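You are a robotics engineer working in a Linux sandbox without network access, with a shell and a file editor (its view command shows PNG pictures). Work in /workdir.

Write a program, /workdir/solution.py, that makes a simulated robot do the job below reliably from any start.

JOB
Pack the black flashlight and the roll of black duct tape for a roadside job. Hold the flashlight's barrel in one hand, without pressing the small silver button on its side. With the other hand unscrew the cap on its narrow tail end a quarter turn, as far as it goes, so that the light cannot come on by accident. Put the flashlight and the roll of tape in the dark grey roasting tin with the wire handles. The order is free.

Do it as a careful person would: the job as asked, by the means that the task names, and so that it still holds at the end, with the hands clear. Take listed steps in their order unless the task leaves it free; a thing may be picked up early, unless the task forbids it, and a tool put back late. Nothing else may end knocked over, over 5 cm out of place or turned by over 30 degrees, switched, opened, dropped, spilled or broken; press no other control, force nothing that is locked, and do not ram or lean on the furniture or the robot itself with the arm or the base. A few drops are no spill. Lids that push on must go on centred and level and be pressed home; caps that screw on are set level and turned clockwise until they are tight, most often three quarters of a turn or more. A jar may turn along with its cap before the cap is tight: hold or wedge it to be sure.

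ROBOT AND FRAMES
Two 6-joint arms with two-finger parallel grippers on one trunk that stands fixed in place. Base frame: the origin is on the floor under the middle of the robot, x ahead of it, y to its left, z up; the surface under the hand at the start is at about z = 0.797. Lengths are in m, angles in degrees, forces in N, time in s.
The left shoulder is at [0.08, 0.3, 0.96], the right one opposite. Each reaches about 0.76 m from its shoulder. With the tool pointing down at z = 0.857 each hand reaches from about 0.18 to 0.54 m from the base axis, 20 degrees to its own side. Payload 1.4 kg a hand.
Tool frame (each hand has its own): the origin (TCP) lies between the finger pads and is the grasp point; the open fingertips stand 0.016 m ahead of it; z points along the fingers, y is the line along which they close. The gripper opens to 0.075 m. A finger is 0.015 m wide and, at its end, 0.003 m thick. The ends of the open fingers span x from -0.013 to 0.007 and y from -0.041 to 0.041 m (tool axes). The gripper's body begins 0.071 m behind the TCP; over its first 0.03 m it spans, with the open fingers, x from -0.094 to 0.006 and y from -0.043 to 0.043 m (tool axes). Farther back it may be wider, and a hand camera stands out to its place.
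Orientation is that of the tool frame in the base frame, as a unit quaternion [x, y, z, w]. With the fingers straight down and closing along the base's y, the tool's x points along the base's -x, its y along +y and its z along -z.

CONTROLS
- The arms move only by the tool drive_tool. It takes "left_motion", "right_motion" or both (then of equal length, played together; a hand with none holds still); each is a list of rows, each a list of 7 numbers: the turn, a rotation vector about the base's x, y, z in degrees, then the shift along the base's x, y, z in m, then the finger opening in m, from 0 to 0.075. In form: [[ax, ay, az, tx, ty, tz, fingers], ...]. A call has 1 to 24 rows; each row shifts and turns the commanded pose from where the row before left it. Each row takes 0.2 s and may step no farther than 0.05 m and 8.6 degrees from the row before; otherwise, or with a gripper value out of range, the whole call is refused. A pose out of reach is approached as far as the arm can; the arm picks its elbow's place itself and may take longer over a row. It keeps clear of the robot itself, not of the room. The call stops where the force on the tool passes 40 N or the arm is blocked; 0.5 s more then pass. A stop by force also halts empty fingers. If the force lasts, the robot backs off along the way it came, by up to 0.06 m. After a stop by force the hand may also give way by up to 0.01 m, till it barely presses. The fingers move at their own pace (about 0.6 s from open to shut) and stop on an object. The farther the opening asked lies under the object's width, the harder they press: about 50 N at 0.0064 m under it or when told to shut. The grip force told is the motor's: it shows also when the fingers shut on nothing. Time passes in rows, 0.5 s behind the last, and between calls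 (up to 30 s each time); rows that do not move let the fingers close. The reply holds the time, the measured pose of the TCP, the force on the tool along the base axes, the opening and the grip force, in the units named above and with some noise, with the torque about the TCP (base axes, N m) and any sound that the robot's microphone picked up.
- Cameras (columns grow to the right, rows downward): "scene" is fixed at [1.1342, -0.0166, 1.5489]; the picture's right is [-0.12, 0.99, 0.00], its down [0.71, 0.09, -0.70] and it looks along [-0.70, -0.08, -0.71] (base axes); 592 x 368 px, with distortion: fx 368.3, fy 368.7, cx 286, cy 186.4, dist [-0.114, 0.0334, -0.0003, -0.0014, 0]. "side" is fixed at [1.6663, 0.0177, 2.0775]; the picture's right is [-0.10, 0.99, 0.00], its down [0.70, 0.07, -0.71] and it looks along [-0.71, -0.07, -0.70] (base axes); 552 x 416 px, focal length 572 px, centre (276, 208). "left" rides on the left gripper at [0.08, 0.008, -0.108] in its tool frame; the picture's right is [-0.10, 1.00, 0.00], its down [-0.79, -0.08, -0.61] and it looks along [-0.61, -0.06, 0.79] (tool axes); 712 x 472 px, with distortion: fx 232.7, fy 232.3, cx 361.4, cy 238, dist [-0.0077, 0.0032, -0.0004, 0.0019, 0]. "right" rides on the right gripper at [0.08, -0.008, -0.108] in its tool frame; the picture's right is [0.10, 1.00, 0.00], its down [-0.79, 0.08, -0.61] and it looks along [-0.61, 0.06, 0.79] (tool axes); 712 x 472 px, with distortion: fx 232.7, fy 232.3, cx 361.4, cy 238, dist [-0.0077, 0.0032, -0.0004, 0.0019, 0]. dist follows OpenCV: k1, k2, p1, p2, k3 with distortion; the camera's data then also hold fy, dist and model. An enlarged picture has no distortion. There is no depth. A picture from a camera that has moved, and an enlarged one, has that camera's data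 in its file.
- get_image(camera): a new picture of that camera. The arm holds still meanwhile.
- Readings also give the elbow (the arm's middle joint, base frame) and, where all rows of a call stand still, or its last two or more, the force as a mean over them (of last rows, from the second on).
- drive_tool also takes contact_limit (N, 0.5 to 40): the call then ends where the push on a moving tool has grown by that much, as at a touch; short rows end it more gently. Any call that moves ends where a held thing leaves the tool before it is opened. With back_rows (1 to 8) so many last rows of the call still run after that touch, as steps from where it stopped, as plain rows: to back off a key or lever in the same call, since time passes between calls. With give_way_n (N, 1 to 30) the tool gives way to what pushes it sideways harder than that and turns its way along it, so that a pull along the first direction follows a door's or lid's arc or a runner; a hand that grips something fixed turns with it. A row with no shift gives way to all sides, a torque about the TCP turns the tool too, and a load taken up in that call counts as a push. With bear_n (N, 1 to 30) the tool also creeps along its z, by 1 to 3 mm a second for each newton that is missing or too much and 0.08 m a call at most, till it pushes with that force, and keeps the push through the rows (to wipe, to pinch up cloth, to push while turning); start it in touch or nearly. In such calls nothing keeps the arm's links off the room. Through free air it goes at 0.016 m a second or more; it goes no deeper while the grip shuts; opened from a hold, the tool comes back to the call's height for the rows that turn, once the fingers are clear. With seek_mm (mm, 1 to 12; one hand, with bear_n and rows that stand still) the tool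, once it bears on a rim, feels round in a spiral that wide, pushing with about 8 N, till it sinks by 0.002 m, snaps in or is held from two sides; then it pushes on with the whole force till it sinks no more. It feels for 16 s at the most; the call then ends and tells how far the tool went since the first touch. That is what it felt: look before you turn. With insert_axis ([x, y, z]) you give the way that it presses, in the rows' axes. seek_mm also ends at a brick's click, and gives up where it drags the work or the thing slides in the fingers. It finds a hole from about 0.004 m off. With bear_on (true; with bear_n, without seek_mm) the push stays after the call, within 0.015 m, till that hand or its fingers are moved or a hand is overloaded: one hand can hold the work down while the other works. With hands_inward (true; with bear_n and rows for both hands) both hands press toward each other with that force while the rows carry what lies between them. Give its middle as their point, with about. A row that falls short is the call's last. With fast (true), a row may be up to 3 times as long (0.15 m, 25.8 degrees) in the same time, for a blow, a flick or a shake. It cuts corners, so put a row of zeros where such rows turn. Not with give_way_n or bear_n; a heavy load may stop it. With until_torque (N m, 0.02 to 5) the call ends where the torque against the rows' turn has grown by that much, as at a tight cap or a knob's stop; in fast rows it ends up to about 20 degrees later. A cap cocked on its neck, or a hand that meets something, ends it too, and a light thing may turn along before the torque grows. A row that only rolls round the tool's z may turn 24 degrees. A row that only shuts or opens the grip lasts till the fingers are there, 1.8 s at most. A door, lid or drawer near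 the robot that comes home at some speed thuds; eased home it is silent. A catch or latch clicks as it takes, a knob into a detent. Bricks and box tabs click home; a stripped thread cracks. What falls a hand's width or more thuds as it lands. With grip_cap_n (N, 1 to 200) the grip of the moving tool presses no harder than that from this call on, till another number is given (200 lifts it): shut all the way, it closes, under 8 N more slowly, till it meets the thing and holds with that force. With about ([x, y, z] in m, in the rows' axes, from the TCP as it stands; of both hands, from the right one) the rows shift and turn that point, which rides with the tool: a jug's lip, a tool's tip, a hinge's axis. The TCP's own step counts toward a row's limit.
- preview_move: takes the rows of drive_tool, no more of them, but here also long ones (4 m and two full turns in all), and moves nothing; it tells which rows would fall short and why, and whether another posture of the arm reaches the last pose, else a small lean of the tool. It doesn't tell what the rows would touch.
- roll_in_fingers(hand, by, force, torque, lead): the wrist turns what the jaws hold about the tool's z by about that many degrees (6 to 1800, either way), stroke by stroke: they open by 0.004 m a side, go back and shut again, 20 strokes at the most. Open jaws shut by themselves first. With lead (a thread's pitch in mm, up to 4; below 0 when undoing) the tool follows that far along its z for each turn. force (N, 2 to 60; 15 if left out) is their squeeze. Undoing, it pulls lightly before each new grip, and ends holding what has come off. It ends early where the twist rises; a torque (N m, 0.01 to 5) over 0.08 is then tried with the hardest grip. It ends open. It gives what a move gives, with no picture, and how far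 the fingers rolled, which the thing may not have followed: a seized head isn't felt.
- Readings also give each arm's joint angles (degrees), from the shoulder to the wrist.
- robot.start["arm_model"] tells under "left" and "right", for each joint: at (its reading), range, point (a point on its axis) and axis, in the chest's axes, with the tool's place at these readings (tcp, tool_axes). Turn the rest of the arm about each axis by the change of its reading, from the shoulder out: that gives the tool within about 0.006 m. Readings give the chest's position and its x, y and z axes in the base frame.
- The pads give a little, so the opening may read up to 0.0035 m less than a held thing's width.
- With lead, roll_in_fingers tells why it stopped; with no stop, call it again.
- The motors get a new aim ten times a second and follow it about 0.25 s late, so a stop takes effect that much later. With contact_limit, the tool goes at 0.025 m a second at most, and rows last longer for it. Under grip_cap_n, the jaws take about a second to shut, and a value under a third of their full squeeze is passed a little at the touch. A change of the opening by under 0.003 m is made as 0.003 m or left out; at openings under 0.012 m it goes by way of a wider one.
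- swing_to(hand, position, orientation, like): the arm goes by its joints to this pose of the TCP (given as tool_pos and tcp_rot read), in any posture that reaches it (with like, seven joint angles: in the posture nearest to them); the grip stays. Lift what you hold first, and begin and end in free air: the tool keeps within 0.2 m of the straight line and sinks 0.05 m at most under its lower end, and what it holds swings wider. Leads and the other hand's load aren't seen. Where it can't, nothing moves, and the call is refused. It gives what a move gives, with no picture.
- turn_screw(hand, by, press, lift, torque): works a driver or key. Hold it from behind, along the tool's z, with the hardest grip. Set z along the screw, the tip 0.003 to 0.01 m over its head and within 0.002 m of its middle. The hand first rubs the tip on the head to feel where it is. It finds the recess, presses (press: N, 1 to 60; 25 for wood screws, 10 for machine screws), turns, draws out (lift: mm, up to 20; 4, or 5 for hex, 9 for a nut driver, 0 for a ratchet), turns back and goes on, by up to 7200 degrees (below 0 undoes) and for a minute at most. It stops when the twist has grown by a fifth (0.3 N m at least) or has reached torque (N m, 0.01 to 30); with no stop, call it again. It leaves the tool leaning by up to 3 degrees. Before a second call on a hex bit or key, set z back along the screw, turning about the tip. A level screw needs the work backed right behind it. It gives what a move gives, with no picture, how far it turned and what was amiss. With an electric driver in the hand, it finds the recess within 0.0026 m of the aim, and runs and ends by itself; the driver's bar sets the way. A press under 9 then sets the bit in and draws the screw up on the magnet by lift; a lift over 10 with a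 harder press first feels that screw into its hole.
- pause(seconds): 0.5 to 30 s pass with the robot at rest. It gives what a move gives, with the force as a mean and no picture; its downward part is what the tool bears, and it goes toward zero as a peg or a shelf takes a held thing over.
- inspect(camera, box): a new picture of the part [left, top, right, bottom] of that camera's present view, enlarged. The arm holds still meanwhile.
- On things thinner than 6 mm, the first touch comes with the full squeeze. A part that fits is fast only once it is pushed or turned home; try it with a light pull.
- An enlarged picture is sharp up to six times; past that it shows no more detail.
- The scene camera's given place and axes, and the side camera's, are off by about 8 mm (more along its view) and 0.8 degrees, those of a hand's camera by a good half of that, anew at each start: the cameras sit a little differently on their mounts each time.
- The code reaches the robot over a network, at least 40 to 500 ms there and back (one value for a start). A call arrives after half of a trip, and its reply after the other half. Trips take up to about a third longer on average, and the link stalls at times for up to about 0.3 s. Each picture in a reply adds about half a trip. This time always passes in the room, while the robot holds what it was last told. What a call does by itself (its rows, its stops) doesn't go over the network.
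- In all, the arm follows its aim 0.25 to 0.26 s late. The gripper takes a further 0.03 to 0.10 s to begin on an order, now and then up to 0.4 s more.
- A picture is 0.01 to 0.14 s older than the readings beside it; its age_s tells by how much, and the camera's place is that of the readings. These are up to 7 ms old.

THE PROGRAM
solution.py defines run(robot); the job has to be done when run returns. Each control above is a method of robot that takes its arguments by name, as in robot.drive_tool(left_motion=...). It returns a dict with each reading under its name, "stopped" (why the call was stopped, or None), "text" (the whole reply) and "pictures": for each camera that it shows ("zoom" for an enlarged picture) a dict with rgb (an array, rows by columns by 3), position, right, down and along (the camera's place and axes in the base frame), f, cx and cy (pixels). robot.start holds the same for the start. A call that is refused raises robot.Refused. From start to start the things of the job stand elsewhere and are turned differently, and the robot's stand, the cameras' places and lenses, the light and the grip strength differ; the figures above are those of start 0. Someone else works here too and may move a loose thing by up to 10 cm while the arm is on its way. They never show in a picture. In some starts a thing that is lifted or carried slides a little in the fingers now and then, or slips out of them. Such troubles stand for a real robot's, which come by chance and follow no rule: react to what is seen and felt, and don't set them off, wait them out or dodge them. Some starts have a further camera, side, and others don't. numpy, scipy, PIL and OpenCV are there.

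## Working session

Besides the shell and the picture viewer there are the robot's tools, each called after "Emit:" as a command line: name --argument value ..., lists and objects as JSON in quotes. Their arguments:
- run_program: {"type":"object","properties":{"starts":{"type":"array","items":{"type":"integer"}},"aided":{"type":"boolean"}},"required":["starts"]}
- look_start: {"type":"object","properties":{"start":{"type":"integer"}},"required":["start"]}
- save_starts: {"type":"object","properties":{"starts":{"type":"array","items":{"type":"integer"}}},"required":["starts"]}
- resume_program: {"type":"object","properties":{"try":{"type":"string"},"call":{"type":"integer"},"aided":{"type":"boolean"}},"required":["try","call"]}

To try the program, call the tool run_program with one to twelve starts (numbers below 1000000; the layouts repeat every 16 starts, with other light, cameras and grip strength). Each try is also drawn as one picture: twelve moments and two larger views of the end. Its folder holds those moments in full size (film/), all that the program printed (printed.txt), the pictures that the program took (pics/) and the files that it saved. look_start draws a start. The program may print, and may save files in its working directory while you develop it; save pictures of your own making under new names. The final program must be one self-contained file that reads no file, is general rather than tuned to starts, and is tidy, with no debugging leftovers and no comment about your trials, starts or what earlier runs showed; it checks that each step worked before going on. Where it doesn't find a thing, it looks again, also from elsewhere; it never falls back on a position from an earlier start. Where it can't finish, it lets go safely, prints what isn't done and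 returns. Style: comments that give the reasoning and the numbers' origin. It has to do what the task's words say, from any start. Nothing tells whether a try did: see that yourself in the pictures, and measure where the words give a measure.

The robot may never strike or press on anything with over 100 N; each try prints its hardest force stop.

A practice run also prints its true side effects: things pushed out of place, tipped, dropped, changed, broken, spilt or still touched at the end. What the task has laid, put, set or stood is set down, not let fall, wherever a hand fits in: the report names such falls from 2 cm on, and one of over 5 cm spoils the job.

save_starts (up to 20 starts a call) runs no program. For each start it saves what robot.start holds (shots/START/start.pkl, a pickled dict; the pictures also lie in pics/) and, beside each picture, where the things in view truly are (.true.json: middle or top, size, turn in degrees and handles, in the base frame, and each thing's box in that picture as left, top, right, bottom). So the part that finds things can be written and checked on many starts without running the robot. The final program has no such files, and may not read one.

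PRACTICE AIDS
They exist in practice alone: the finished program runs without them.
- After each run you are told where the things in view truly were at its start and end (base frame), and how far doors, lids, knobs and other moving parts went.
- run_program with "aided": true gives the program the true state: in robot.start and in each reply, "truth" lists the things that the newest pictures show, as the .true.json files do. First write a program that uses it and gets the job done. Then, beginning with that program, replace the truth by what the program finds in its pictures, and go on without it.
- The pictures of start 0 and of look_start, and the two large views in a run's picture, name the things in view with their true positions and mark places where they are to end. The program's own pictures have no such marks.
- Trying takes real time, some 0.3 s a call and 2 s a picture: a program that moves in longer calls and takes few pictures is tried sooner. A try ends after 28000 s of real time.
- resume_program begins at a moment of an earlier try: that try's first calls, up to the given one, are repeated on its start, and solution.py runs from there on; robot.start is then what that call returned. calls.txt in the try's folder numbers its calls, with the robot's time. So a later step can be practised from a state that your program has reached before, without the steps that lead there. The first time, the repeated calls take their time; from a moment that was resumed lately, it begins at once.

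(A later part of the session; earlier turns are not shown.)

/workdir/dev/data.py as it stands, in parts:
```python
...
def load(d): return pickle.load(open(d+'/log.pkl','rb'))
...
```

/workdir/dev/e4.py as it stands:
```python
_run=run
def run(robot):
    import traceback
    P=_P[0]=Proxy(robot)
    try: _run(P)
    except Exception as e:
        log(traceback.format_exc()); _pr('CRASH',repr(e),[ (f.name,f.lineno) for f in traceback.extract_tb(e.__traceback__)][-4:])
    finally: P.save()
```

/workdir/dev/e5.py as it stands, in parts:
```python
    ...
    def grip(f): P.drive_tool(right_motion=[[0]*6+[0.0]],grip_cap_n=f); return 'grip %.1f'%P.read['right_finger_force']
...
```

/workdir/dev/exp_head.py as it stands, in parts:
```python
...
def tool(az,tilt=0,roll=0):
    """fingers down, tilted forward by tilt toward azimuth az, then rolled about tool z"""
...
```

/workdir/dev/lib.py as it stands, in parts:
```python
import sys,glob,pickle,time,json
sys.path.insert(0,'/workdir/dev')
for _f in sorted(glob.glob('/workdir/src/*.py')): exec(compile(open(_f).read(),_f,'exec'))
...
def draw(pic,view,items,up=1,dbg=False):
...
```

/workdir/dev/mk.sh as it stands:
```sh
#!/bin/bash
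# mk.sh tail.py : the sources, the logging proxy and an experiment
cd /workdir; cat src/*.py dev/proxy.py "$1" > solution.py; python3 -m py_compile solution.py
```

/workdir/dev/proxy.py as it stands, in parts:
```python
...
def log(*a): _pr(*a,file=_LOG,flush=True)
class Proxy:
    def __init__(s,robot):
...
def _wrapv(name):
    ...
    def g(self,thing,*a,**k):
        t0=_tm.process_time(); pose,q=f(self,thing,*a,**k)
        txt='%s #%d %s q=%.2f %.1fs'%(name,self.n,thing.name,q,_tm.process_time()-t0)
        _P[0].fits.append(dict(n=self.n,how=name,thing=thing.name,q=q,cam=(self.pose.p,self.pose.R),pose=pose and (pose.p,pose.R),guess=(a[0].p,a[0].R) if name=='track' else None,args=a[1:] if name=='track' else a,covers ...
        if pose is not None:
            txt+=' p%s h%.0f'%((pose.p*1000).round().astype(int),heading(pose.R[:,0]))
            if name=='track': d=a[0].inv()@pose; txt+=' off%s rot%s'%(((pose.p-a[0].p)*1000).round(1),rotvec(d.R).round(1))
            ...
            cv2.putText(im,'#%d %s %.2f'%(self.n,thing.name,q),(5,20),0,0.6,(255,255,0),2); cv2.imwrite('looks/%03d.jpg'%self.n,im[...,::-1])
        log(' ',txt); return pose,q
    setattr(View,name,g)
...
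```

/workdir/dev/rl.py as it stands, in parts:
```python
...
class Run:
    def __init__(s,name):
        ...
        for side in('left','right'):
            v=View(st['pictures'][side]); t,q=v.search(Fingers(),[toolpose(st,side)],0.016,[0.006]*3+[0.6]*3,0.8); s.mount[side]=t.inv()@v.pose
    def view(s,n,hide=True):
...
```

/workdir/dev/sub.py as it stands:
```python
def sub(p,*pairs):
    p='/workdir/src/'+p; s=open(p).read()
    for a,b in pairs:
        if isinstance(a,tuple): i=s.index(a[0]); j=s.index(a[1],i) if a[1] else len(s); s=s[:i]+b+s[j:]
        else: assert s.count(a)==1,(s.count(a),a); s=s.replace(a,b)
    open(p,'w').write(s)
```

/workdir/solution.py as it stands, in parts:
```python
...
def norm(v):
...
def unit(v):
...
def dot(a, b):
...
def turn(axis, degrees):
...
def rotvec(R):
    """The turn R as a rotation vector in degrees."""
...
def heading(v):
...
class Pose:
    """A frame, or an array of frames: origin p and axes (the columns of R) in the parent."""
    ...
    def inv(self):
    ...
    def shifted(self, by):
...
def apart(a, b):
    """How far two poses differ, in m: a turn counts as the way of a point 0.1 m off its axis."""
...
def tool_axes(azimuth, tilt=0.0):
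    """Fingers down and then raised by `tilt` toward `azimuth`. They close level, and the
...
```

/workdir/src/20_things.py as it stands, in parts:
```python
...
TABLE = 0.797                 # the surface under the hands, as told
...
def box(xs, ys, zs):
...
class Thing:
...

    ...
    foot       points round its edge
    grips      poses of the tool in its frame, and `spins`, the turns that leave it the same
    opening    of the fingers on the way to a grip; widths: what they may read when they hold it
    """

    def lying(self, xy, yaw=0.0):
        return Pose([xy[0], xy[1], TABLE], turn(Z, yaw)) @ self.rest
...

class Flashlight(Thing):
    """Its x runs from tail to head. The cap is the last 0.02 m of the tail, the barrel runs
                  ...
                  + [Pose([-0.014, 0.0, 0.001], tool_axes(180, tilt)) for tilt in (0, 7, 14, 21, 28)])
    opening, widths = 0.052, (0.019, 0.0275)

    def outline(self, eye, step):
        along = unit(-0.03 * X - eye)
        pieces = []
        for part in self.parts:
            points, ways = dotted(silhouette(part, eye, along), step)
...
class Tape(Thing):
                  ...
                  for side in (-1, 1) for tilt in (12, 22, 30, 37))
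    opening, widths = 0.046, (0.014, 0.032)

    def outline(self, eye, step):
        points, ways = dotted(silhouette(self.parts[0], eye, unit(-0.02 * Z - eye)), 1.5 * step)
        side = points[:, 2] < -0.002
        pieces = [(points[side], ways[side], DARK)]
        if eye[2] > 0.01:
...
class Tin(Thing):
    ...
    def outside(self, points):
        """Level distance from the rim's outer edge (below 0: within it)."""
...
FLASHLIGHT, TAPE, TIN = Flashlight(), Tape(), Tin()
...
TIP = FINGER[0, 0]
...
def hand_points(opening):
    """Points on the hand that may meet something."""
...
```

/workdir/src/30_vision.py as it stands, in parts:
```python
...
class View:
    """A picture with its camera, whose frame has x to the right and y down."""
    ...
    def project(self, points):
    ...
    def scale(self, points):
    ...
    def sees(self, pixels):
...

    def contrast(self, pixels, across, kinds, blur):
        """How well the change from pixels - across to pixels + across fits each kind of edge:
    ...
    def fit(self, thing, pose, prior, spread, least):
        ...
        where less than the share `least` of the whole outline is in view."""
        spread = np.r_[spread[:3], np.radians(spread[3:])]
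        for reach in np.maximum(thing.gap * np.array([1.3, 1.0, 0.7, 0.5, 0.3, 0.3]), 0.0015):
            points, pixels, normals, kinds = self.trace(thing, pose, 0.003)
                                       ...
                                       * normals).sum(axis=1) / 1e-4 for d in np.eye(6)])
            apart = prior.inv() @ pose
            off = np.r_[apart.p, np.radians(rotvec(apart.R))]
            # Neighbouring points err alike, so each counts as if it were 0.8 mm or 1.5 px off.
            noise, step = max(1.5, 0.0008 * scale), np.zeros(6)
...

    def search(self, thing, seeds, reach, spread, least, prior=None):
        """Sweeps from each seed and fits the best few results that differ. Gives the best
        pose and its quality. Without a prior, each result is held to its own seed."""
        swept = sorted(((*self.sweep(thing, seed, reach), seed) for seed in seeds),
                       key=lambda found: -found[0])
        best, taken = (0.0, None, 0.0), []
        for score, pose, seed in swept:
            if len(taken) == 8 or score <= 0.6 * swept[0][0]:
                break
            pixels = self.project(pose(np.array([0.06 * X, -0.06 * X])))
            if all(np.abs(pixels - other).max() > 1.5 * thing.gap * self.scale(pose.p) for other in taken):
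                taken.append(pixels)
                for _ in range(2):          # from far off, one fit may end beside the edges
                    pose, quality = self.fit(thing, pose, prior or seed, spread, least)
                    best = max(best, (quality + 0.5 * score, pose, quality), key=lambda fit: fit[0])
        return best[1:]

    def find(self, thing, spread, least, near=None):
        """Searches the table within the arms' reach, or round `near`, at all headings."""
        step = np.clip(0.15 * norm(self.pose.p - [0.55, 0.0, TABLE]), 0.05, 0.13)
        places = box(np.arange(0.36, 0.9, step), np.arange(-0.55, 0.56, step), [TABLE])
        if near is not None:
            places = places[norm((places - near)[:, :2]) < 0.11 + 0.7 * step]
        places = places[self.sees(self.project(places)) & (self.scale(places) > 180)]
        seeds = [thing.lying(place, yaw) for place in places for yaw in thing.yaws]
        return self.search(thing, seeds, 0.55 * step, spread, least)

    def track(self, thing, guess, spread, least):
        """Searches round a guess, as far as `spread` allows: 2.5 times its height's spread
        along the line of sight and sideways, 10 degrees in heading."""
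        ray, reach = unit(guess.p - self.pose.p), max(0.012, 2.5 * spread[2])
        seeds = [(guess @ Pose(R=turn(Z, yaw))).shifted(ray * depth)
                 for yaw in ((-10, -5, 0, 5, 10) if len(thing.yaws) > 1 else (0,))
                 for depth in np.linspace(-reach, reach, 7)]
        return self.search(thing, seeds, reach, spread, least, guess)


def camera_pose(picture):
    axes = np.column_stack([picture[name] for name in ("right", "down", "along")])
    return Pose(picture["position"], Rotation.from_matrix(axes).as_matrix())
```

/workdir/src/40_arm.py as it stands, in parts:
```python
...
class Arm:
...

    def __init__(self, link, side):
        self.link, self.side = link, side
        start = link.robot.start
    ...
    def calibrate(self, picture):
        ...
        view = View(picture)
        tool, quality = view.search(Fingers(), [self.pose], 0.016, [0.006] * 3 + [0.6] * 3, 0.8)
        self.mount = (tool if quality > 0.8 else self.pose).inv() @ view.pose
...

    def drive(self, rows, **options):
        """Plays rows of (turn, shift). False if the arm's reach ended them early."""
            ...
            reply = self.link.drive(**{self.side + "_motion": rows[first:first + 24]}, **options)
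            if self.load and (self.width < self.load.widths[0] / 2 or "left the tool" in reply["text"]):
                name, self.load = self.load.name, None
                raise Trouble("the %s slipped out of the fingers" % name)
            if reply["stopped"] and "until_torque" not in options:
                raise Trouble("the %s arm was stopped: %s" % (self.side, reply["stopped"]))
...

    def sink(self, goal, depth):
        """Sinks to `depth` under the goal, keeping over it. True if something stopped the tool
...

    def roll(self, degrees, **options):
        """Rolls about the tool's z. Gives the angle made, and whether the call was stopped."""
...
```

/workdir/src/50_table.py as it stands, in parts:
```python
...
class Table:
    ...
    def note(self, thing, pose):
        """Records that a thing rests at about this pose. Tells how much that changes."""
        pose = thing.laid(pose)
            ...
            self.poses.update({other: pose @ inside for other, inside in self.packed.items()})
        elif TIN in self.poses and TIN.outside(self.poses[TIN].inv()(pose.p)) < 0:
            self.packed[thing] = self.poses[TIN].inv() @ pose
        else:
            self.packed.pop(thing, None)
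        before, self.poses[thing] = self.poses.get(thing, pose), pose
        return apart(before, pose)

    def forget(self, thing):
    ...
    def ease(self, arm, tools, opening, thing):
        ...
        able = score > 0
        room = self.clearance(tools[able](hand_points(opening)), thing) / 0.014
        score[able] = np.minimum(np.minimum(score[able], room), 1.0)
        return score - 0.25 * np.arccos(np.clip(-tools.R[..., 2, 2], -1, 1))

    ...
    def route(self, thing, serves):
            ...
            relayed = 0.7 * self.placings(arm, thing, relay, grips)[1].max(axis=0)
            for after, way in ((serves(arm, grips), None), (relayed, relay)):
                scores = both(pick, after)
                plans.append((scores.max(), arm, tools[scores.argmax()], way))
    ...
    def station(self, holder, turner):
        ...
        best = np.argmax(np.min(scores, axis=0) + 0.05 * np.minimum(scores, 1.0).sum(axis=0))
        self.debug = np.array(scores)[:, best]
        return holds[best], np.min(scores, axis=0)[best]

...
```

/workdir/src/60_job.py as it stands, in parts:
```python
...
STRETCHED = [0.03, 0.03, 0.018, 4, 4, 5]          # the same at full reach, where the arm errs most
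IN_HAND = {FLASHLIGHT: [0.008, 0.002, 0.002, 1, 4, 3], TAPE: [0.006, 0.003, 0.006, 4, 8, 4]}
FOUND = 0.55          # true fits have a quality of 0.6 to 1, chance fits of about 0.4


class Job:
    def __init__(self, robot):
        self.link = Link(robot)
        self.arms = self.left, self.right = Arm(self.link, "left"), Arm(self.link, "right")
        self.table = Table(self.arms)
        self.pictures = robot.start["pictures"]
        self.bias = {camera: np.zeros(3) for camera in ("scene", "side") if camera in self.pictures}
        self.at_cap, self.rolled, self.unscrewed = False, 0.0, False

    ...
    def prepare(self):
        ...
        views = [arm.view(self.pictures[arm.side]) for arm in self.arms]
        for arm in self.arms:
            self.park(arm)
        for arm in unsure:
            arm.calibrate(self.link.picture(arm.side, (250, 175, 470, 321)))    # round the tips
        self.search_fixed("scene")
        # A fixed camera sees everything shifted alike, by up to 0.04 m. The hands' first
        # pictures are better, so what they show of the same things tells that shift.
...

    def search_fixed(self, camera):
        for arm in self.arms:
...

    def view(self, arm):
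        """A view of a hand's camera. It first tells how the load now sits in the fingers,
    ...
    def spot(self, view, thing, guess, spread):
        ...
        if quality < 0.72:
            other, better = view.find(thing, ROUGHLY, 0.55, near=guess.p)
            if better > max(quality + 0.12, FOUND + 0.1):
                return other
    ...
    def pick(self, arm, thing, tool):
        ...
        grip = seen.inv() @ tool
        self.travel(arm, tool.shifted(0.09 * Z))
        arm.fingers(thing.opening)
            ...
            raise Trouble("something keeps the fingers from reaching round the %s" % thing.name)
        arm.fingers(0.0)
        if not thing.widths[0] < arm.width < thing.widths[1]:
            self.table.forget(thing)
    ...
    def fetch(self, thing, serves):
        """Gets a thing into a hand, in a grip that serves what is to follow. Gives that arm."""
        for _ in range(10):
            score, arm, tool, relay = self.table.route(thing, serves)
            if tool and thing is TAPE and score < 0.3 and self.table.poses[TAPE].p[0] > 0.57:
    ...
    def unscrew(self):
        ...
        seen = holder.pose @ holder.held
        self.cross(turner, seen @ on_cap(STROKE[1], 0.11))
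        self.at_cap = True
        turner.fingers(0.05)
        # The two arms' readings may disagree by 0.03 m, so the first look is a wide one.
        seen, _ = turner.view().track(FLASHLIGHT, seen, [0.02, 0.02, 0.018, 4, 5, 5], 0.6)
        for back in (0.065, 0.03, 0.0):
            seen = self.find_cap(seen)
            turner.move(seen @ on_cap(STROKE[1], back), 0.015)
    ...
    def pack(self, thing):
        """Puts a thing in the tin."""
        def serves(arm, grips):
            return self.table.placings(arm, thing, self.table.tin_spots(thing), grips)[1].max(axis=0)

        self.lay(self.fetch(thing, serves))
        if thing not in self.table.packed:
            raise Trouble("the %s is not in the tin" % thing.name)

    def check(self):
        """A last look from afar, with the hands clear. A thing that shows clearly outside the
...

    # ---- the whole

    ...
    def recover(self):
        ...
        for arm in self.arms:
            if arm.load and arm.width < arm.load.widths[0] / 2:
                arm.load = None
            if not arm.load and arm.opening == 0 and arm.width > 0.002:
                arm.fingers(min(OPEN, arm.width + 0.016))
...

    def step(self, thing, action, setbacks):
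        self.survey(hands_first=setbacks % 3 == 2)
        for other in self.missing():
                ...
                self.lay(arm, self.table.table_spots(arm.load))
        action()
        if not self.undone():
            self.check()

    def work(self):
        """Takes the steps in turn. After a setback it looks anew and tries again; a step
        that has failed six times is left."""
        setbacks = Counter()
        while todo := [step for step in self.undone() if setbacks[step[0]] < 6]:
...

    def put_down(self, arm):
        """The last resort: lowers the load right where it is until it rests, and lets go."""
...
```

View /workdir/view/lk.png

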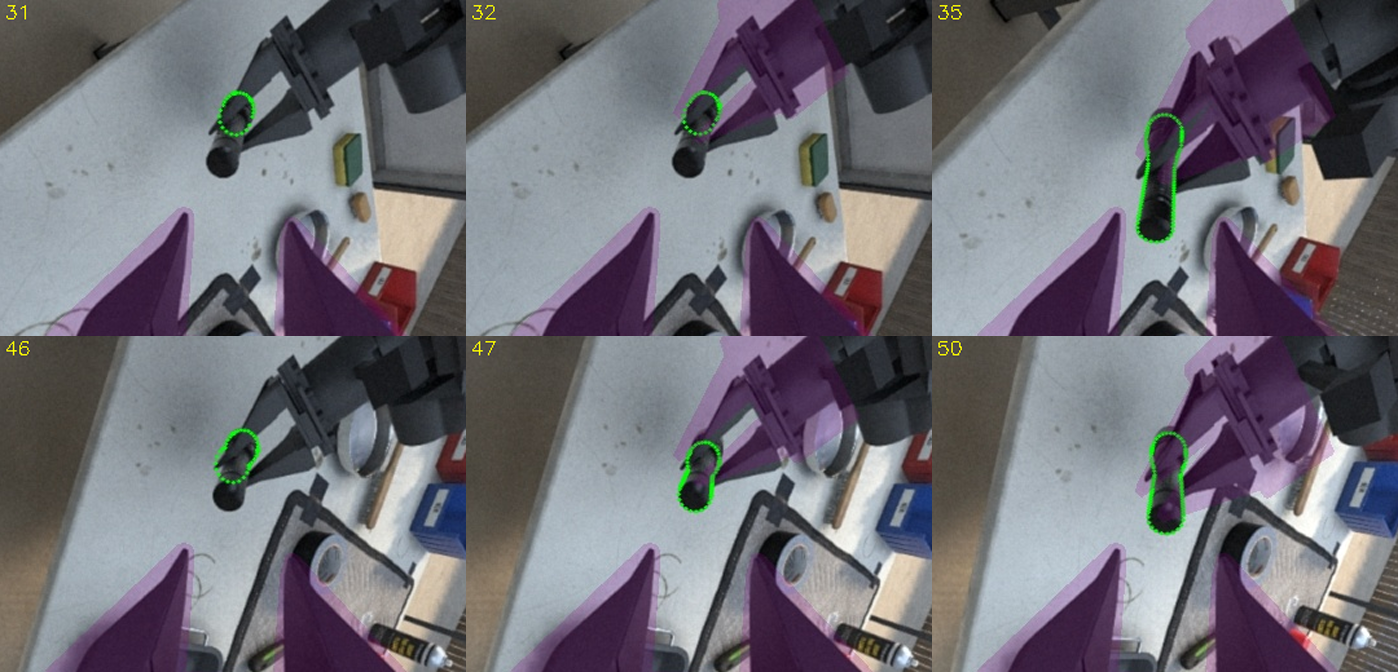

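```bash
cd /workdir && cp -r src bak/src_016 && cat > /tmp/ed.py <<'EOF'
import sys; sys.path.insert(0,'/workdir/dev')
from sub import sub
sub('20_things.py',
('''    grips      poses of the tool in its frame, and `spins`, the turns that leave it the same
''','''    leans      the tilts and headings to try when searching for it where it may have fallen
    grips      poses of the tool in its frame, and `spins`, the turns that leave it the same
    firm()     rates grips by how far the fingertips reach round it (1: as planned)
'''),
(('    def lying(self, xy, yaw=0.0):','class Flashlight'),'''    leans = ()

    def lying(self, xy, yaw=0.0):
        return Pose([xy[0], xy[1], TABLE], turn(Z, yaw)) @ self.rest

    def grounded(self, pose):
        """The pose, lifted or lowered until the thing touches the table."""
        return pose.shifted(Z * (TABLE - pose(np.vstack(self.parts))[:, 2].min()))

    def flat(self, pose):
        """The arms' readings may be 6 degrees off, so only twice that counts as leaning."""
        return len(self.leans) == 0 or dot(pose.R[:, 2], Z) > np.cos(np.radians(12))

    def laid(self, pose):
        """The resting pose nearest to `pose`."""
        return self.lying(pose.p, heading(pose.R[:, 0])) if self.flat(pose) else self.grounded(pose)


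'''),
('''    opening, widths = 0.052, (0.019, 0.0275)
''','''    opening, widths = 0.052, (0.019, 0.0275)
    leans = list(itertools.product((-35, -18, 18, 35), range(0, 360, 12)))

    def firm(self, grips):
        return (-grips(TIP)[..., 2] - 0.003) / 0.005
'''),
('''    opening, widths = 0.046, (0.014, 0.032)
''','''    opening, widths = 0.046, (0.014, 0.032)
    leans = list(itertools.product((18, 35, 52, 70), range(0, 360, 24)))

    def firm(self, grips):
        return (-grips(TIP)[..., 2] - 0.009) / 0.008
'''))
sub('30_vision.py',
('''            apart = prior.inv() @ pose
            off = np.r_[apart.p, np.radians(rotvec(apart.R))]
''','''            off = offset(prior, pose)
'''),
('''        spread = np.r_[spread[:3], np.radians(spread[3:])]
        for reach''','''        for reach'''),
(('    def search(self, thing','def camera_pose'),'''    def search(self, thing, seeds, reach, spread, least, prior=None):
        """Sweeps from each seed and fits the best few results that differ. Gives their poses
        and qualities, the likeliest first. Without a prior, each is held to its own seed."""
        spread = np.r_[spread[:3], np.radians(spread[3:])]
        swept = sorted(((*self.sweep(thing, seed, reach), seed) for seed in seeds),
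                       key=lambda found: -found[0])
        fits, taken = [], []
        for score, pose, seed in swept:
            if len(taken) == 8 or score <= 0.6 * swept[0][0]:
                break
            pixels = self.project(pose(np.array([0.06 * X, -0.06 * X])))
            if all(np.abs(pixels - other).max() > 1.5 * thing.gap * self.scale(pose.p) for other in taken):
                taken.append(pixels)
                for _ in range(2):          # from far off, one fit may end beside the edges
                    pose, quality = self.fit(thing, pose, prior or seed, spread, least)
                    odd = min(0.01 * norm(offset(prior or seed, pose) / spread) ** 2, 0.15)
                    fits.append((quality + 0.5 * score - odd, pose, quality))
        return [fit[1:] for fit in sorted(fits, key=lambda fit: -fit[0])] or [(None, 0.0)]

    def find(self, thing, spread, least, among=None, leaning=False):
        """Searches the table within the arms' reach at all headings. among(places) tells how
        far places lie outside the part that is to be searched."""
        step = np.clip(0.15 * norm(self.pose.p - [0.55, 0.0, TABLE]), 0.05, 0.13)
        places = box(np.arange(0.36, 0.9, step), np.arange(-0.55, 0.56, step), [TABLE])
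        if among:
            places = places[among(places) < 0.7 * step]
        places = places[self.sees(self.project(places)) & (self.scale(places) > 180)]
        poses = ([thing.grounded(Pose(R=turn(Z, yaw) @ turn(Y, tilt))) for tilt, yaw in thing.leans]
                 if leaning else [thing.lying((0.0, 0.0), yaw) for yaw in thing.yaws])
        seeds = [pose.shifted(place * [1, 1, 0]) for place in places for pose in poses]
        return self.search(thing, seeds, 0.55 * step, spread, least)

    def track(self, thing, guess, spread, least):
        """Searches round a guess, as far as `spread` allows: 2.5 times its height's spread
        along the line of sight and sideways, and up to 10 degrees in heading."""
        ray, reach = unit(guess.p - self.pose.p), max(0.012, 2.5 * spread[2])
        yaws = np.linspace(-1, 1, 5) * min(10, 1.5 * spread[5]) if len(thing.yaws) > 1 else [0]
        seeds = [(guess @ Pose(R=turn(Z, yaw))).shifted(ray * depth)
                 for yaw in yaws for depth in np.linspace(-reach, reach, 7)]
        return self.search(thing, seeds, reach, spread, least, guess)[0]

    def frame(self, thing, pose):
        """The box of pixels that holds a thing with 0.04 m to spare."""
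        pixels, spare = self.project(pose(np.vstack(thing.parts))), 0.04 * self.scale(pose.p)
        return np.r_[np.clip(pixels.min(axis=0) - spare, 0, self.size - 20),
                     np.clip(pixels.max(axis=0) + spare, 20, self.size)]


def offset(prior, pose):
    """From one pose to another, in its own axes (m, radians)."""
    step = prior.inv() @ pose
    return np.r_[step.p, np.radians(rotvec(step.R))]


'''))
sub('40_arm.py',
('[0.006] * 3 + [0.6] * 3, 0.8)','[0.006] * 3 + [0.6] * 3, 0.8)[0]'),
(('    def sink(self','    def roll('),'''    def sink(self, goal, depth, up=Z):
        """Sinks to `depth` under the goal, keeping over it. True if something stopped the tool
        before that. The force reading is mostly friction, but the arm gives some 2 mm a newton,
        so a lag of 7 mm is a gentle touch. Higher up, where the joints may still be reversing,
        only a lag of 30 mm counts."""
        lag = 0.0
        while (height := dot(self.pose.p - goal.p, up)) > 0.001 - depth:
            down, near = np.clip(0.5 * height, 0.0035, 0.012), height < 0.008
            miss = goal.p + height * up - self.pose.p
            sideways = np.clip(0.5 * miss, -0.003, 0.003) * (not near or lag < 0.003)
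            self.drive([[0.0, 0.0, 0.0, *(sideways - down * up)]])
            sunk = height - dot(self.pose.p - goal.p, up)
            lag = 0.0 if sunk > 0.7 * down else lag + down - max(sunk, 0.0)
            if lag > (0.007 if near else 0.03):
                self.drive([[0.0, 0.0, 0.0, *((min(lag, 0.04) - 0.002) * up)]])
                return True
        return False

'''))
sub('50_table.py',
('''        elif TIN in self.poses and TIN.outside(self.poses[TIN].inv()(pose.p)) < 0:
''','''        elif TIN in self.poses and thing.flat(pose) and TIN.outside(self.poses[TIN].inv()(pose.p)) < -0.02:
'''),
('''        """Records that a thing rests at about this pose. Tells how much that changes."""''','''        """Records that a thing rests at about this pose."""'''),
('''        before, self.poses[thing] = self.poses.get(thing, pose), pose
        return apart(before, pose)
''','''        self.poses[thing] = pose
'''),
('''        room = self.clearance(tools[able](hand_points(opening)), thing) / 0.014
        score[able] = np.minimum(np.minimum(score[able], room), 1.0)
''','''        hands = tools[able](hand_points(opening))
        room = np.minimum(self.clearance(hands, thing), hands[..., 2].min(axis=-1) - TABLE + 0.018)
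        score[able] = np.minimum(np.minimum(score[able], room / 0.014), 1.0)
'''),
('''            for after, way in ((serves(arm, grips), None), (relayed, relay)):
''','''            for after, way in ((np.minimum(serves(arm, grips), thing.firm(grips)), None), (relayed, relay)):
'''),
("        self.debug = np.array(scores)[:, best]\n",""))
sub('60_job.py',
('''IN_HAND =''','''LEANING = [0.03, 0.03, 0.012, 8, 10, 10]          # after a fall
IN_HAND ='''),
('''FOUND = 0.55          # true fits have a quality of 0.6 to 1, chance fits of about 0.4
''','''FOUND = 0.55          # true fits have a quality of 0.6 to 1, chance fits of about 0.4
SURE = 0.7            # what a fit needs that is the best of a whole search
'''),
('''        self.search_fixed("scene")
''','''        self.search_fixed("scene", self.missing())
'''),
(('    def search_fixed','    def view(self, arm)'),'''    def sight(self, camera, box=None):
        picture = self.link.picture(camera, box)
        return View(picture) if camera in self.bias else getattr(self, camera).view(picture)

    def locate(self, camera, view, thing, spread, among=None):
        """Searches a view for a thing that lies flat, then for one that leans on the tin.
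        From afar the mat's dark border or a tool may look like the flashlight, so each match
        has to hold in an enlarged picture. Gives the pose, or None."""
        searches = [(spread, among, False)]
        if thing in self.fallen and TIN in self.table.poses:
            searches.append((LEANING, lambda places: TIN.outside(self.table.poses[TIN].inv()(places)) - 0.06, True))
        best, tried = (SURE, None), []
        for spread, among, leaning in searches:
            for guess, quality in view.find(thing, spread, 0.7, among, leaning)[:8]:
                if quality > 0.4 and all(apart(guess, other) > 0.03 for other in tried):
                    tried.append(guess)
                    pose, quality = self.sight(camera, view.frame(thing, guess)).track(thing, guess, spread, 0.7)
                    if quality > 0.85:
                        return pose
                    best = max(best, (quality, pose), key=lambda fit: fit[0])
        return best[1]

    def search_fixed(self, camera, things):
        for arm in self.arms:
            self.park(arm)
        view = self.sight(camera)
        for thing in things:
            if pose := self.locate(camera, view, thing, ANYWHERE):
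                self.table.note(thing, pose.shifted(self.bias[camera]))

    def search_by_hand(self, place, things):
        """Looks round from above a place, with the nearer hand that is free."""
        arm = min(self.arms, key=lambda arm: norm(place - arm.kin.base) + bool(arm.load))
        place = np.array([np.clip(place[0], 0.42, 0.52), place[1], TABLE + 0.16])
        self.travel(arm, Pose(place, tool_axes(heading(place - arm.kin.base) / 2, 8)))
        view = self.view(arm)
        for thing in things:
            if pose := self.locate(arm.side, view, thing, ROUGHLY):
                self.table.note(thing, pose)

    def survey(self, hands_first):
        """Looks for what is missing, from one place after another: with the fixed cameras,
        then from above where it was lost, from above the tin and along the table."""
        places = [self.fallen[thing] for thing in self.missing() if thing in self.fallen]
        places += [self.table.poses[TIN].p] if TIN in self.table.poses else []
        places += list(box([0.5], (0.1, -0.1, 0.33, -0.33), [TABLE]))
        fixed = [partial(self.search_fixed, camera) for camera in self.bias]
        hands = [partial(self.search_by_hand, place) for place in places]
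        for search in hands + fixed if hands_first else fixed + hands:
            if self.missing():
                search(self.missing())

'''),
('''        self.at_cap, self.rolled''','''        self.fallen = {}        # what has left a hand unasked, and where that hand was
        self.at_cap, self.rolled'''),
('''            other, better = view.find(thing, ROUGHLY, 0.55, near=guess.p)
''','''            other, better = view.find(thing, ROUGHLY, 0.55, lambda places: norm((places - guess.p)[:, :2]) - 0.11)[0]
'''),
(('        self.travel(arm, tool.shifted(0.09 * Z))','        arm.fingers(0.0)\n        if not thing'),'''        flat = thing.flat(seen)
        up = Z if flat else seen.R[:, 2]
        self.travel(arm, tool.shifted(0.09 * up))
        arm.fingers(thing.opening)
        for spread, height in ((ROUGHLY if flat else LEANING, 0.045), (CLOSELY, 0.014), (CLOSELY, 0.0)):
            expected, seen = seen, self.look(arm, thing, seen, spread)
            if apart(thing.laid(seen) @ grip, thing.laid(expected) @ grip) > 0.03:
                return
            goal = seen @ grip
            if height > 0.03:
                arm.move(goal.shifted(height * up), 0.015)
                arm.settle(goal.shifted(height * up), 0.003)
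            else:
                # The flashlight is taken with the tips on the table: that is the deepest grip.
                arm.sink(goal, 0.012 if thing is FLASHLIGHT and flat and not height else -height, up)
        if dot(arm.pose.p - goal.p, up) > 0.011:
            raise Trouble("something keeps the fingers from reaching round the %s" % thing.name)
'''),
('''        for _ in range(10):
            score,''','''        for arm in self.arms:
            if arm.load not in (None, thing):
                self.lay(arm, self.table.table_spots(arm.load))
        for _ in range(10):
            score,'''),
('''        for arm in self.arms:
            if arm.load not in (None, thing):
                self.lay(arm, self.table.table_spots(arm.load))
        action()
''','''        action()
'''),
('''        self.cross(turner, seen @ on_cap(STROKE[1], 0.11))
        self.at_cap = True
        turner.fingers(0.05)
''','''        turner.fingers(0.05)
        self.cross(turner, seen @ on_cap(STROKE[1], 0.11))
        self.at_cap = True
        turner.move(seen @ on_cap(STROKE[1], 0.075), 0.015)
'''),
('[0.02, 0.02, 0.018, 4, 5, 5], 0.6)\n        for back in (0.065, 0.03, 0.0):','[0.02, 0.02, 0.018, 3, 4, 4], 0.6)\n        for back in (0.05, 0.025, 0.0):'),
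('''        self.lay(self.fetch(thing, serves))
''','''        for other in set(self.table.packed) - {thing}:
            if self.table.tin_spots(thing)[1].max() < 0.2:      # it lies where it leaves no room
                self.lay(self.fetch(other, partial(serves, other)))
        self.lay(self.fetch(thing, partial(serves, thing)))
'''),
('        def serves(arm, grips):\n','        def serves(thing, arm, grips):\n'),
(('    def check(self)','    # ---- the whole'),''),
('''            self.check()
''','''            self.search_fixed("scene", (TIN, FLASHLIGHT, TAPE))         # a last look, hands clear
'''),
('''            if arm.load and arm.width < arm.load.widths[0] / 2:
                arm.load = None
''','''            if arm.load and arm.width < arm.load.widths[0] / 2:
                self.fallen[arm.load], arm.load = arm.pose.p, None
'''),
(('        setbacks = Counter()','    def put_down'),'''        tries = Counter()
        while todo := [step for step in self.undone() if tries[step[0]] < 8]:
            name, thing, action = todo[0]
            tries[name] += 1
            if not self.attempt(name, self.step, thing, action, tries[name] % 3 == 0):
                self.attempt("free the hands", self.recover)

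'''),
('that has failed six times is left','that has failed eight times is left'),
('''    def step(self, thing, action, setbacks):
        self.survey(hands_first=setbacks % 3 == 2)''','''    def step(self, thing, action, hands_first):
        self.survey(hands_first)'''))
# the fall is recorded by the arm itself
sub('40_arm.py',
('''            if self.load and (self.width < self.load.widths[0] / 2 or "left the tool" in reply["text"]):
                name, self.load = self.load.name, None
                raise Trouble("the %s slipped out of the fingers" % name)
''','''            self.check_load("left the tool" in reply["text"])
'''),
('''    def drive(self, rows, **options):''','''    def check_load(self, told=False):
        if self.load and (told or self.width < self.load.widths[0] / 2):
            thing, self.load = self.load, None
            self.fallen[thing] = self.pose.p
            raise Trouble("the %s slipped out of the fingers" % thing.name)

    def drive(self, rows, **options):'''),
('''    def __init__(self, link, side):
        self.link, self.side = link, side''','''    def __init__(self, link, side, fallen):
        self.link, self.side, self.fallen = link, side, fallen'''))
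sub('60_job.py',
('''        self.fallen = {}        # what has left a hand unasked, and where that hand was
''',''),
('''        self.arms = self.left, self.right = Arm(self.link, "left"), Arm(self.link, "right")
''','''        self.fallen = {}        # what has left a hand unasked, and where that hand was
        self.arms = self.left, self.right = [Arm(self.link, side, self.fallen) for side in ("left", "right")]
'''),
('''            if arm.load and arm.width < arm.load.widths[0] / 2:
                self.fallen[arm.load], arm.load = arm.pose.p, None
''','''            self.attempt("hold on", arm.check_load)
'''))
EOF
python3 /tmp/ed.py
python3 - <<'EOF'
p='/workdir/dev/proxy.py'; s=open(p).read()
s=s.replace("pose,q=f(self,thing,*a,**k)\n","res=f(self,thing,*a,**k); pose,q=res[0] if name=='find' else res\n").replace("log(' ',txt); return pose,q","log(' ',txt); return res")
s=s.replace("args=a[1:] if name=='track' else a,","args=a[1:] if name=='track' else a[:2],").replace("txt='%s #%d %s q","txt=('Z' if self.focal[0]>620 or not np.any(self.dist) and self.focal[0]<500 else '')+'%s #%d %s q")
s=s.replace("txt+=' p%s h%.0f'%((pose.p*1000).round().astype(int),heading(pose.R[:,0]))","txt+=' p%s h%.0f t%.0f'%((pose.p*1000).round().astype(int),heading(pose.R[:,0]),np.degrees(np.arccos(np.clip(pose.R[2,2],-1,1))))")
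open(p,'w').write(s)
p='/workdir/dev/rl.py'; s=open(p).read()
s=s.replace("[0.6]*3,0.8);","[0.6]*3,0.8)[0];")
open(p,'w').write(s)
EOF
cat dev/lib.py; dev/mk.sh dev/e4.py; python3 -m pyflakes solution.py 2>&1 | head
```

```text
import sys,glob,pickle,time,json
sys.path.insert(0,'/workdir/dev')
for _f in sorted(glob.glob('/workdir/src/*.py')): exec(compile(open(_f).read(),_f,'exec'))
from data import *
from scipy.spatial import cKDTree
np.set_printoptions(precision=4,suppress=True,linewidth=200)
NAME={'flashlight':'flashlight','tape':'duct tape roll','tin':'roasting tin'}
def truepose(thing,T):
    t=T[NAME[thing.name]]
    if thing is FLASHLIGHT:
        a=unit(T['lockout tail cap']['axis']) if 'lockout tail cap' in T else level(-45)
        return Pose(t['centre'],turn(Z,heading(a))@turn(Y,-np.degrees(np.arcsin(a[2]))))
    return lying([*t['centre'][:2],t['foot_top_z'][1]],t['yaw'] if thing is TIN else 0)
def toolpose(r,side): return Pose(r[side+'_tool_pos'],Rotation.from_quat(r[side+'_tcp_rot']).as_matrix())
def draw(pic,view,items,up=1,dbg=False):
    im=cv2.resize(pic['rgb'],None,fx=up,fy=up,interpolation=cv2.INTER_CUBIC).copy()
    m=cv2.resize(view.shown,None,fx=up,fy=up,interpolation=cv2.INTER_NEAREST)==0
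    im[m]=(im[m]*0.7+np.array([60,0,60])).astype(np.uint8)
    for thing,pose,col in items:
        _,px,n,k=view.trace(thing,pose,0.003)
        for p in px:
            if np.abs(p).max()<3000: cv2.circle(im,tuple(int(round(v)) for v in ((p+0.5)*up-0.5)*8),8,col,-1,cv2.LINE_AA,3)
    if dbg and hasattr(view,'debug'):
        for p,n,f,t,o in zip(*view.debug):
            cv2.line(im,tuple(int(v) for v in (p+0.5)*up),tuple(int(v) for v in (p+n*6*max(t,.2)+0.5)*up),(0,255,0) if o and t>.25 else (255,0,0),1)
    return im
def wrap(d): return (d+180.)%360-180
def lying(p,yaw): return Pose(p,turn(Z,yaw))
S0=pickle.load(open('/workdir/shots/0/start.pkl','rb'))
KIN={s:Kinematics(S0['arm_model'][s],np.array(S0['chest position'])) for s in('left','right')}
python3.13: No module named pyflakes
```

```bash
cd /workdir && cat > dev/t15.py <<'EOF'
from rl import *
R=Run('016_start13')
for n in(31,46):
    _,g,f=R.fit(n); v=R.view(n)
    p,q=v.track(FLASHLIGHT,g,[0.02,0.02,0.018,3,4,4],0.6); print(n,q,(p.p*1000).round(),heading(p.R[:,0]),offset(g,p))
R=Run('016_start3')
tin=R.fit(211,'tin')[0]
among=lambda places: TIN.outside(tin.inv()(places))-0.06
ims=[]
for n in(211,212,214,217,220,223):
    e=R.pics[n]; v=View(e['pic']) if e['cam'] in('scene','side') else R.view(n)
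    t0=time.time(); res=v.find(TAPE,LEANING,0.7,among,True)
    print(n,e['cam'],'%.1fs'%(time.time()-t0),[(round(q,2),(p.p*1000).round().astype(int).tolist(),round(np.degrees(np.arccos(p.R[2,2])))) for p,q in res[:4] if p])
    p=res[0][0]
    if p:
        im=draw(e['pic'],v,[(TAPE,p,(0,255,0))],3); c=((v.project(p.p[None])[0])*3).astype(int); r=int(0.13*v.scale(p.p)*3)
        ims.append(cv2.resize(cv2.getRectSubPix(im,(2*r,2*r),tuple(map(float,c))),(400,400)))
print(e['truth']['duct tape roll'])
while len(ims)<6: ims.append(ims[0]*0)
cv2.imwrite('/workdir/view/a.png',np.vstack([np.hstack(ims[:3]),np.hstack(ims[3:])])[...,::-1])
EOF
cd dev && python3 t15.py
```

```text
31 0.71793264 [415. 166. 898.] 77.77530937006365 [-0.0131  0.0075 -0.0024  0.0013 -0.0754 -0.0383]
46 0.7879337 [424.  62. 900.] 37.25444374278206 [ 0.0051  0.0119  0.0005  0.0007  0.0685 -0.1321]
211 scene 8.0s [(np.float32(0.86), [458, 77, 880], 35), (np.float32(0.85), [459, 78, 881], 35), (np.float32(0.79), [458, 76, 879], 35), (np.float32(0.79), [458, 76, 879], 34)]
212 side 8.2s [(np.float32(0.85), [389, 78, 807], 68), (np.float32(0.83), [389, 78, 807], 68), (np.float32(0.66), [342, -34, 859], 42), (np.float32(0.66), [472, 68, 883], 67)]
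214 left 5.3s [(np.float32(0.82), [707, -262, 877], 35), (np.float32(0.79), [459, 71, 876], 45), (np.float32(0.81), [706, -260, 877], 35), (np.float64(0.74), [694, -217, 883], 35)]
217 right 5.6s [(np.float32(0.84), [640, 92, 876], 36), (np.float32(0.83), [641, 92, 876], 36), (np.float32(0.85), [620, 62, 890], 37), (np.float32(0.85), [620, 62, 890], 37)]
220 left 2.1s [(np.float32(0.76), [674, 57, 887], 34), (np.float32(0.78), [689, -86, 883], 33), (np.float32(0.74), [675, 56, 886], 34), (np.float32(0.76), [688, -86, 883], 33)]
223 right 4.2s [(np.float32(0.85), [601, -227, 906], 37), (np.float32(0.83), [600, -228, 906], 37), (np.float32(0.74), [658, -177, 863], 37), (np.float32(0.7), [642, 51, 871], 36)]
{'name': 'duct tape roll', 'centre': [0.46, 0.065, 0.85], 'size': [0.116, 0.116, 0.049], 'yaw': -72.0, 'tilt': 35, 'foot_top_z': [0.796, 0.904]}
```

View /workdir/view/a.png

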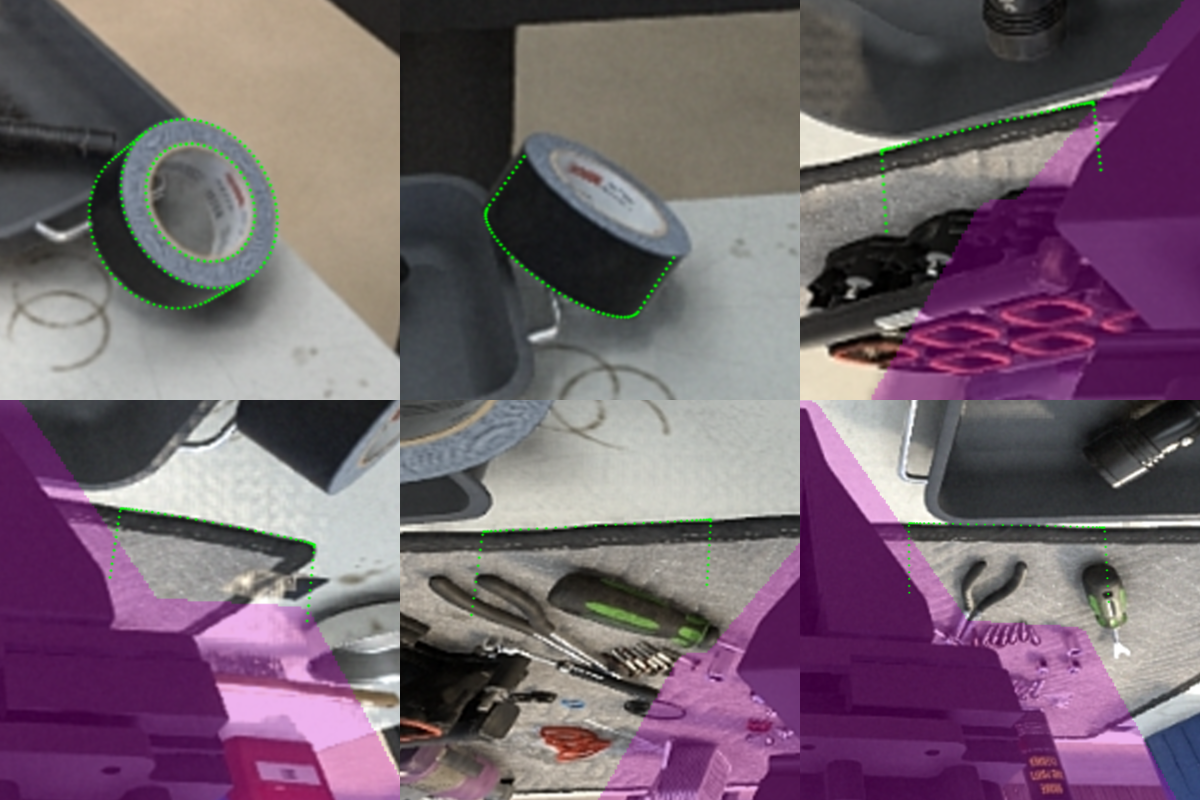

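```bash
cd /workdir && cat > /tmp/ed.py <<'EOF'
import sys; sys.path.insert(0,'/workdir/dev')
from sub import sub
sub('30_vision.py',
('''        seeds = [pose.shifted(place * [1, 1, 0]) for place in places for pose in poses]
        return self.search(thing, seeds, 0.55 * step, spread, least)
''','''        seeds = [pose.shifted(place * [1, 1, 0]) for place in places for pose in poses]
        fits = self.search(thing, filter(self.faces, seeds), 0.55 * step, spread, least)
        return [(pose, quality * (pose is not None and self.faces(pose))) for pose, quality in fits]
'''),
('''    def contrast(self''','''    def faces(self, pose):
        """Whether a thing shows its top. Seen edge on, its outline would fit any dark line."""
        return dot(unit(self.pose.p - pose.p), pose.R[:, 2]) > 0.3

    def contrast(self'''))
EOF
python3 /tmp/ed.py; cd dev; python3 - <<'EOF'
s=open('t15.py').read()
s=s.replace("for n in(31,46):\n    _,g,f=R.fit(n); v=R.view(n)","for n,m in((31,35),(46,50)):\n    _,g,f=R.fit(n); v=R.view(m)")
open('t15.py','w').write(s)
EOF
python3 t15.py
```

```text
31 0.68203187 [419. 168. 893.] 73.25020424535062 [-0.0079  0.0057 -0.0062 -0.001  -0.0277 -0.0842]
46 0.7196257 [422.  46. 903.] 46.678767224071535 [-0.0064  0.0064 -0.0101 -0.0005 -0.0354 -0.0575]
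211 scene 5.5s [(np.float32(0.86), [458, 77, 880], 35), (np.float32(0.85), [459, 78, 881], 35), (np.float32(0.85), [459, 79, 882], 35), (np.float32(0.79), [458, 76, 879], 35)]
212 side 5.9s [(np.float32(0.8), [443, 71, 860], 34), (np.float32(0.8), [441, 71, 859], 34), (np.float32(0.8), [438, 72, 856], 34), (np.float32(0.79), [438, 72, 856], 34)]
214 left 3.3s [(np.float32(0.79), [459, 71, 876], 45), (np.float32(0.74), [460, 71, 876], 39), (np.float32(0.67), [456, 70, 876], 50), (np.float32(0.63), [455, 67, 872], 55)]
217 right 4.0s [(np.float32(0.41), [721, -281, 892], 54), (np.float32(0.4), [719, -280, 892], 54), (np.float64(0.36), [725, -286, 895], 31), (np.float64(0.36), [727, -285, 894], 32)]
220 left 1.3s [(np.float32(0.42), [493, 50, 852], 59), (np.float32(0.42), [496, 52, 852], 64), (np.float32(0.36), [493, 52, 852], 71), (np.float32(0.4), [497, 52, 851], 64)]
223 right 2.8s [(np.float64(0.31), [641, -260, 838], 68), (np.float64(0.3), [642, -260, 837], 69), (np.float64(0.25), [657, -231, 861], 15), (np.float64(0.26), [608, -274, 850], 72)]
{'name': 'duct tape roll', 'centre': [0.46, 0.065, 0.85], 'size': [0.116, 0.116, 0.049], 'yaw': -72.0, 'tilt': 35, 'foot_top_z': [0.796, 0.904]}
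```

```bash
cd /workdir && python3 - <<'EOF'
import sys; sys.path.insert(0,'/workdir/dev')
from sub import sub
sub('60_job.py',("if thing in self.fallen and TIN in self.table.poses:","if thing is not TIN and thing in self.table.doubted and TIN in self.table.poses:"))
EOF
dev/mk.sh dev/e4.py
```

```text
(no output)
```

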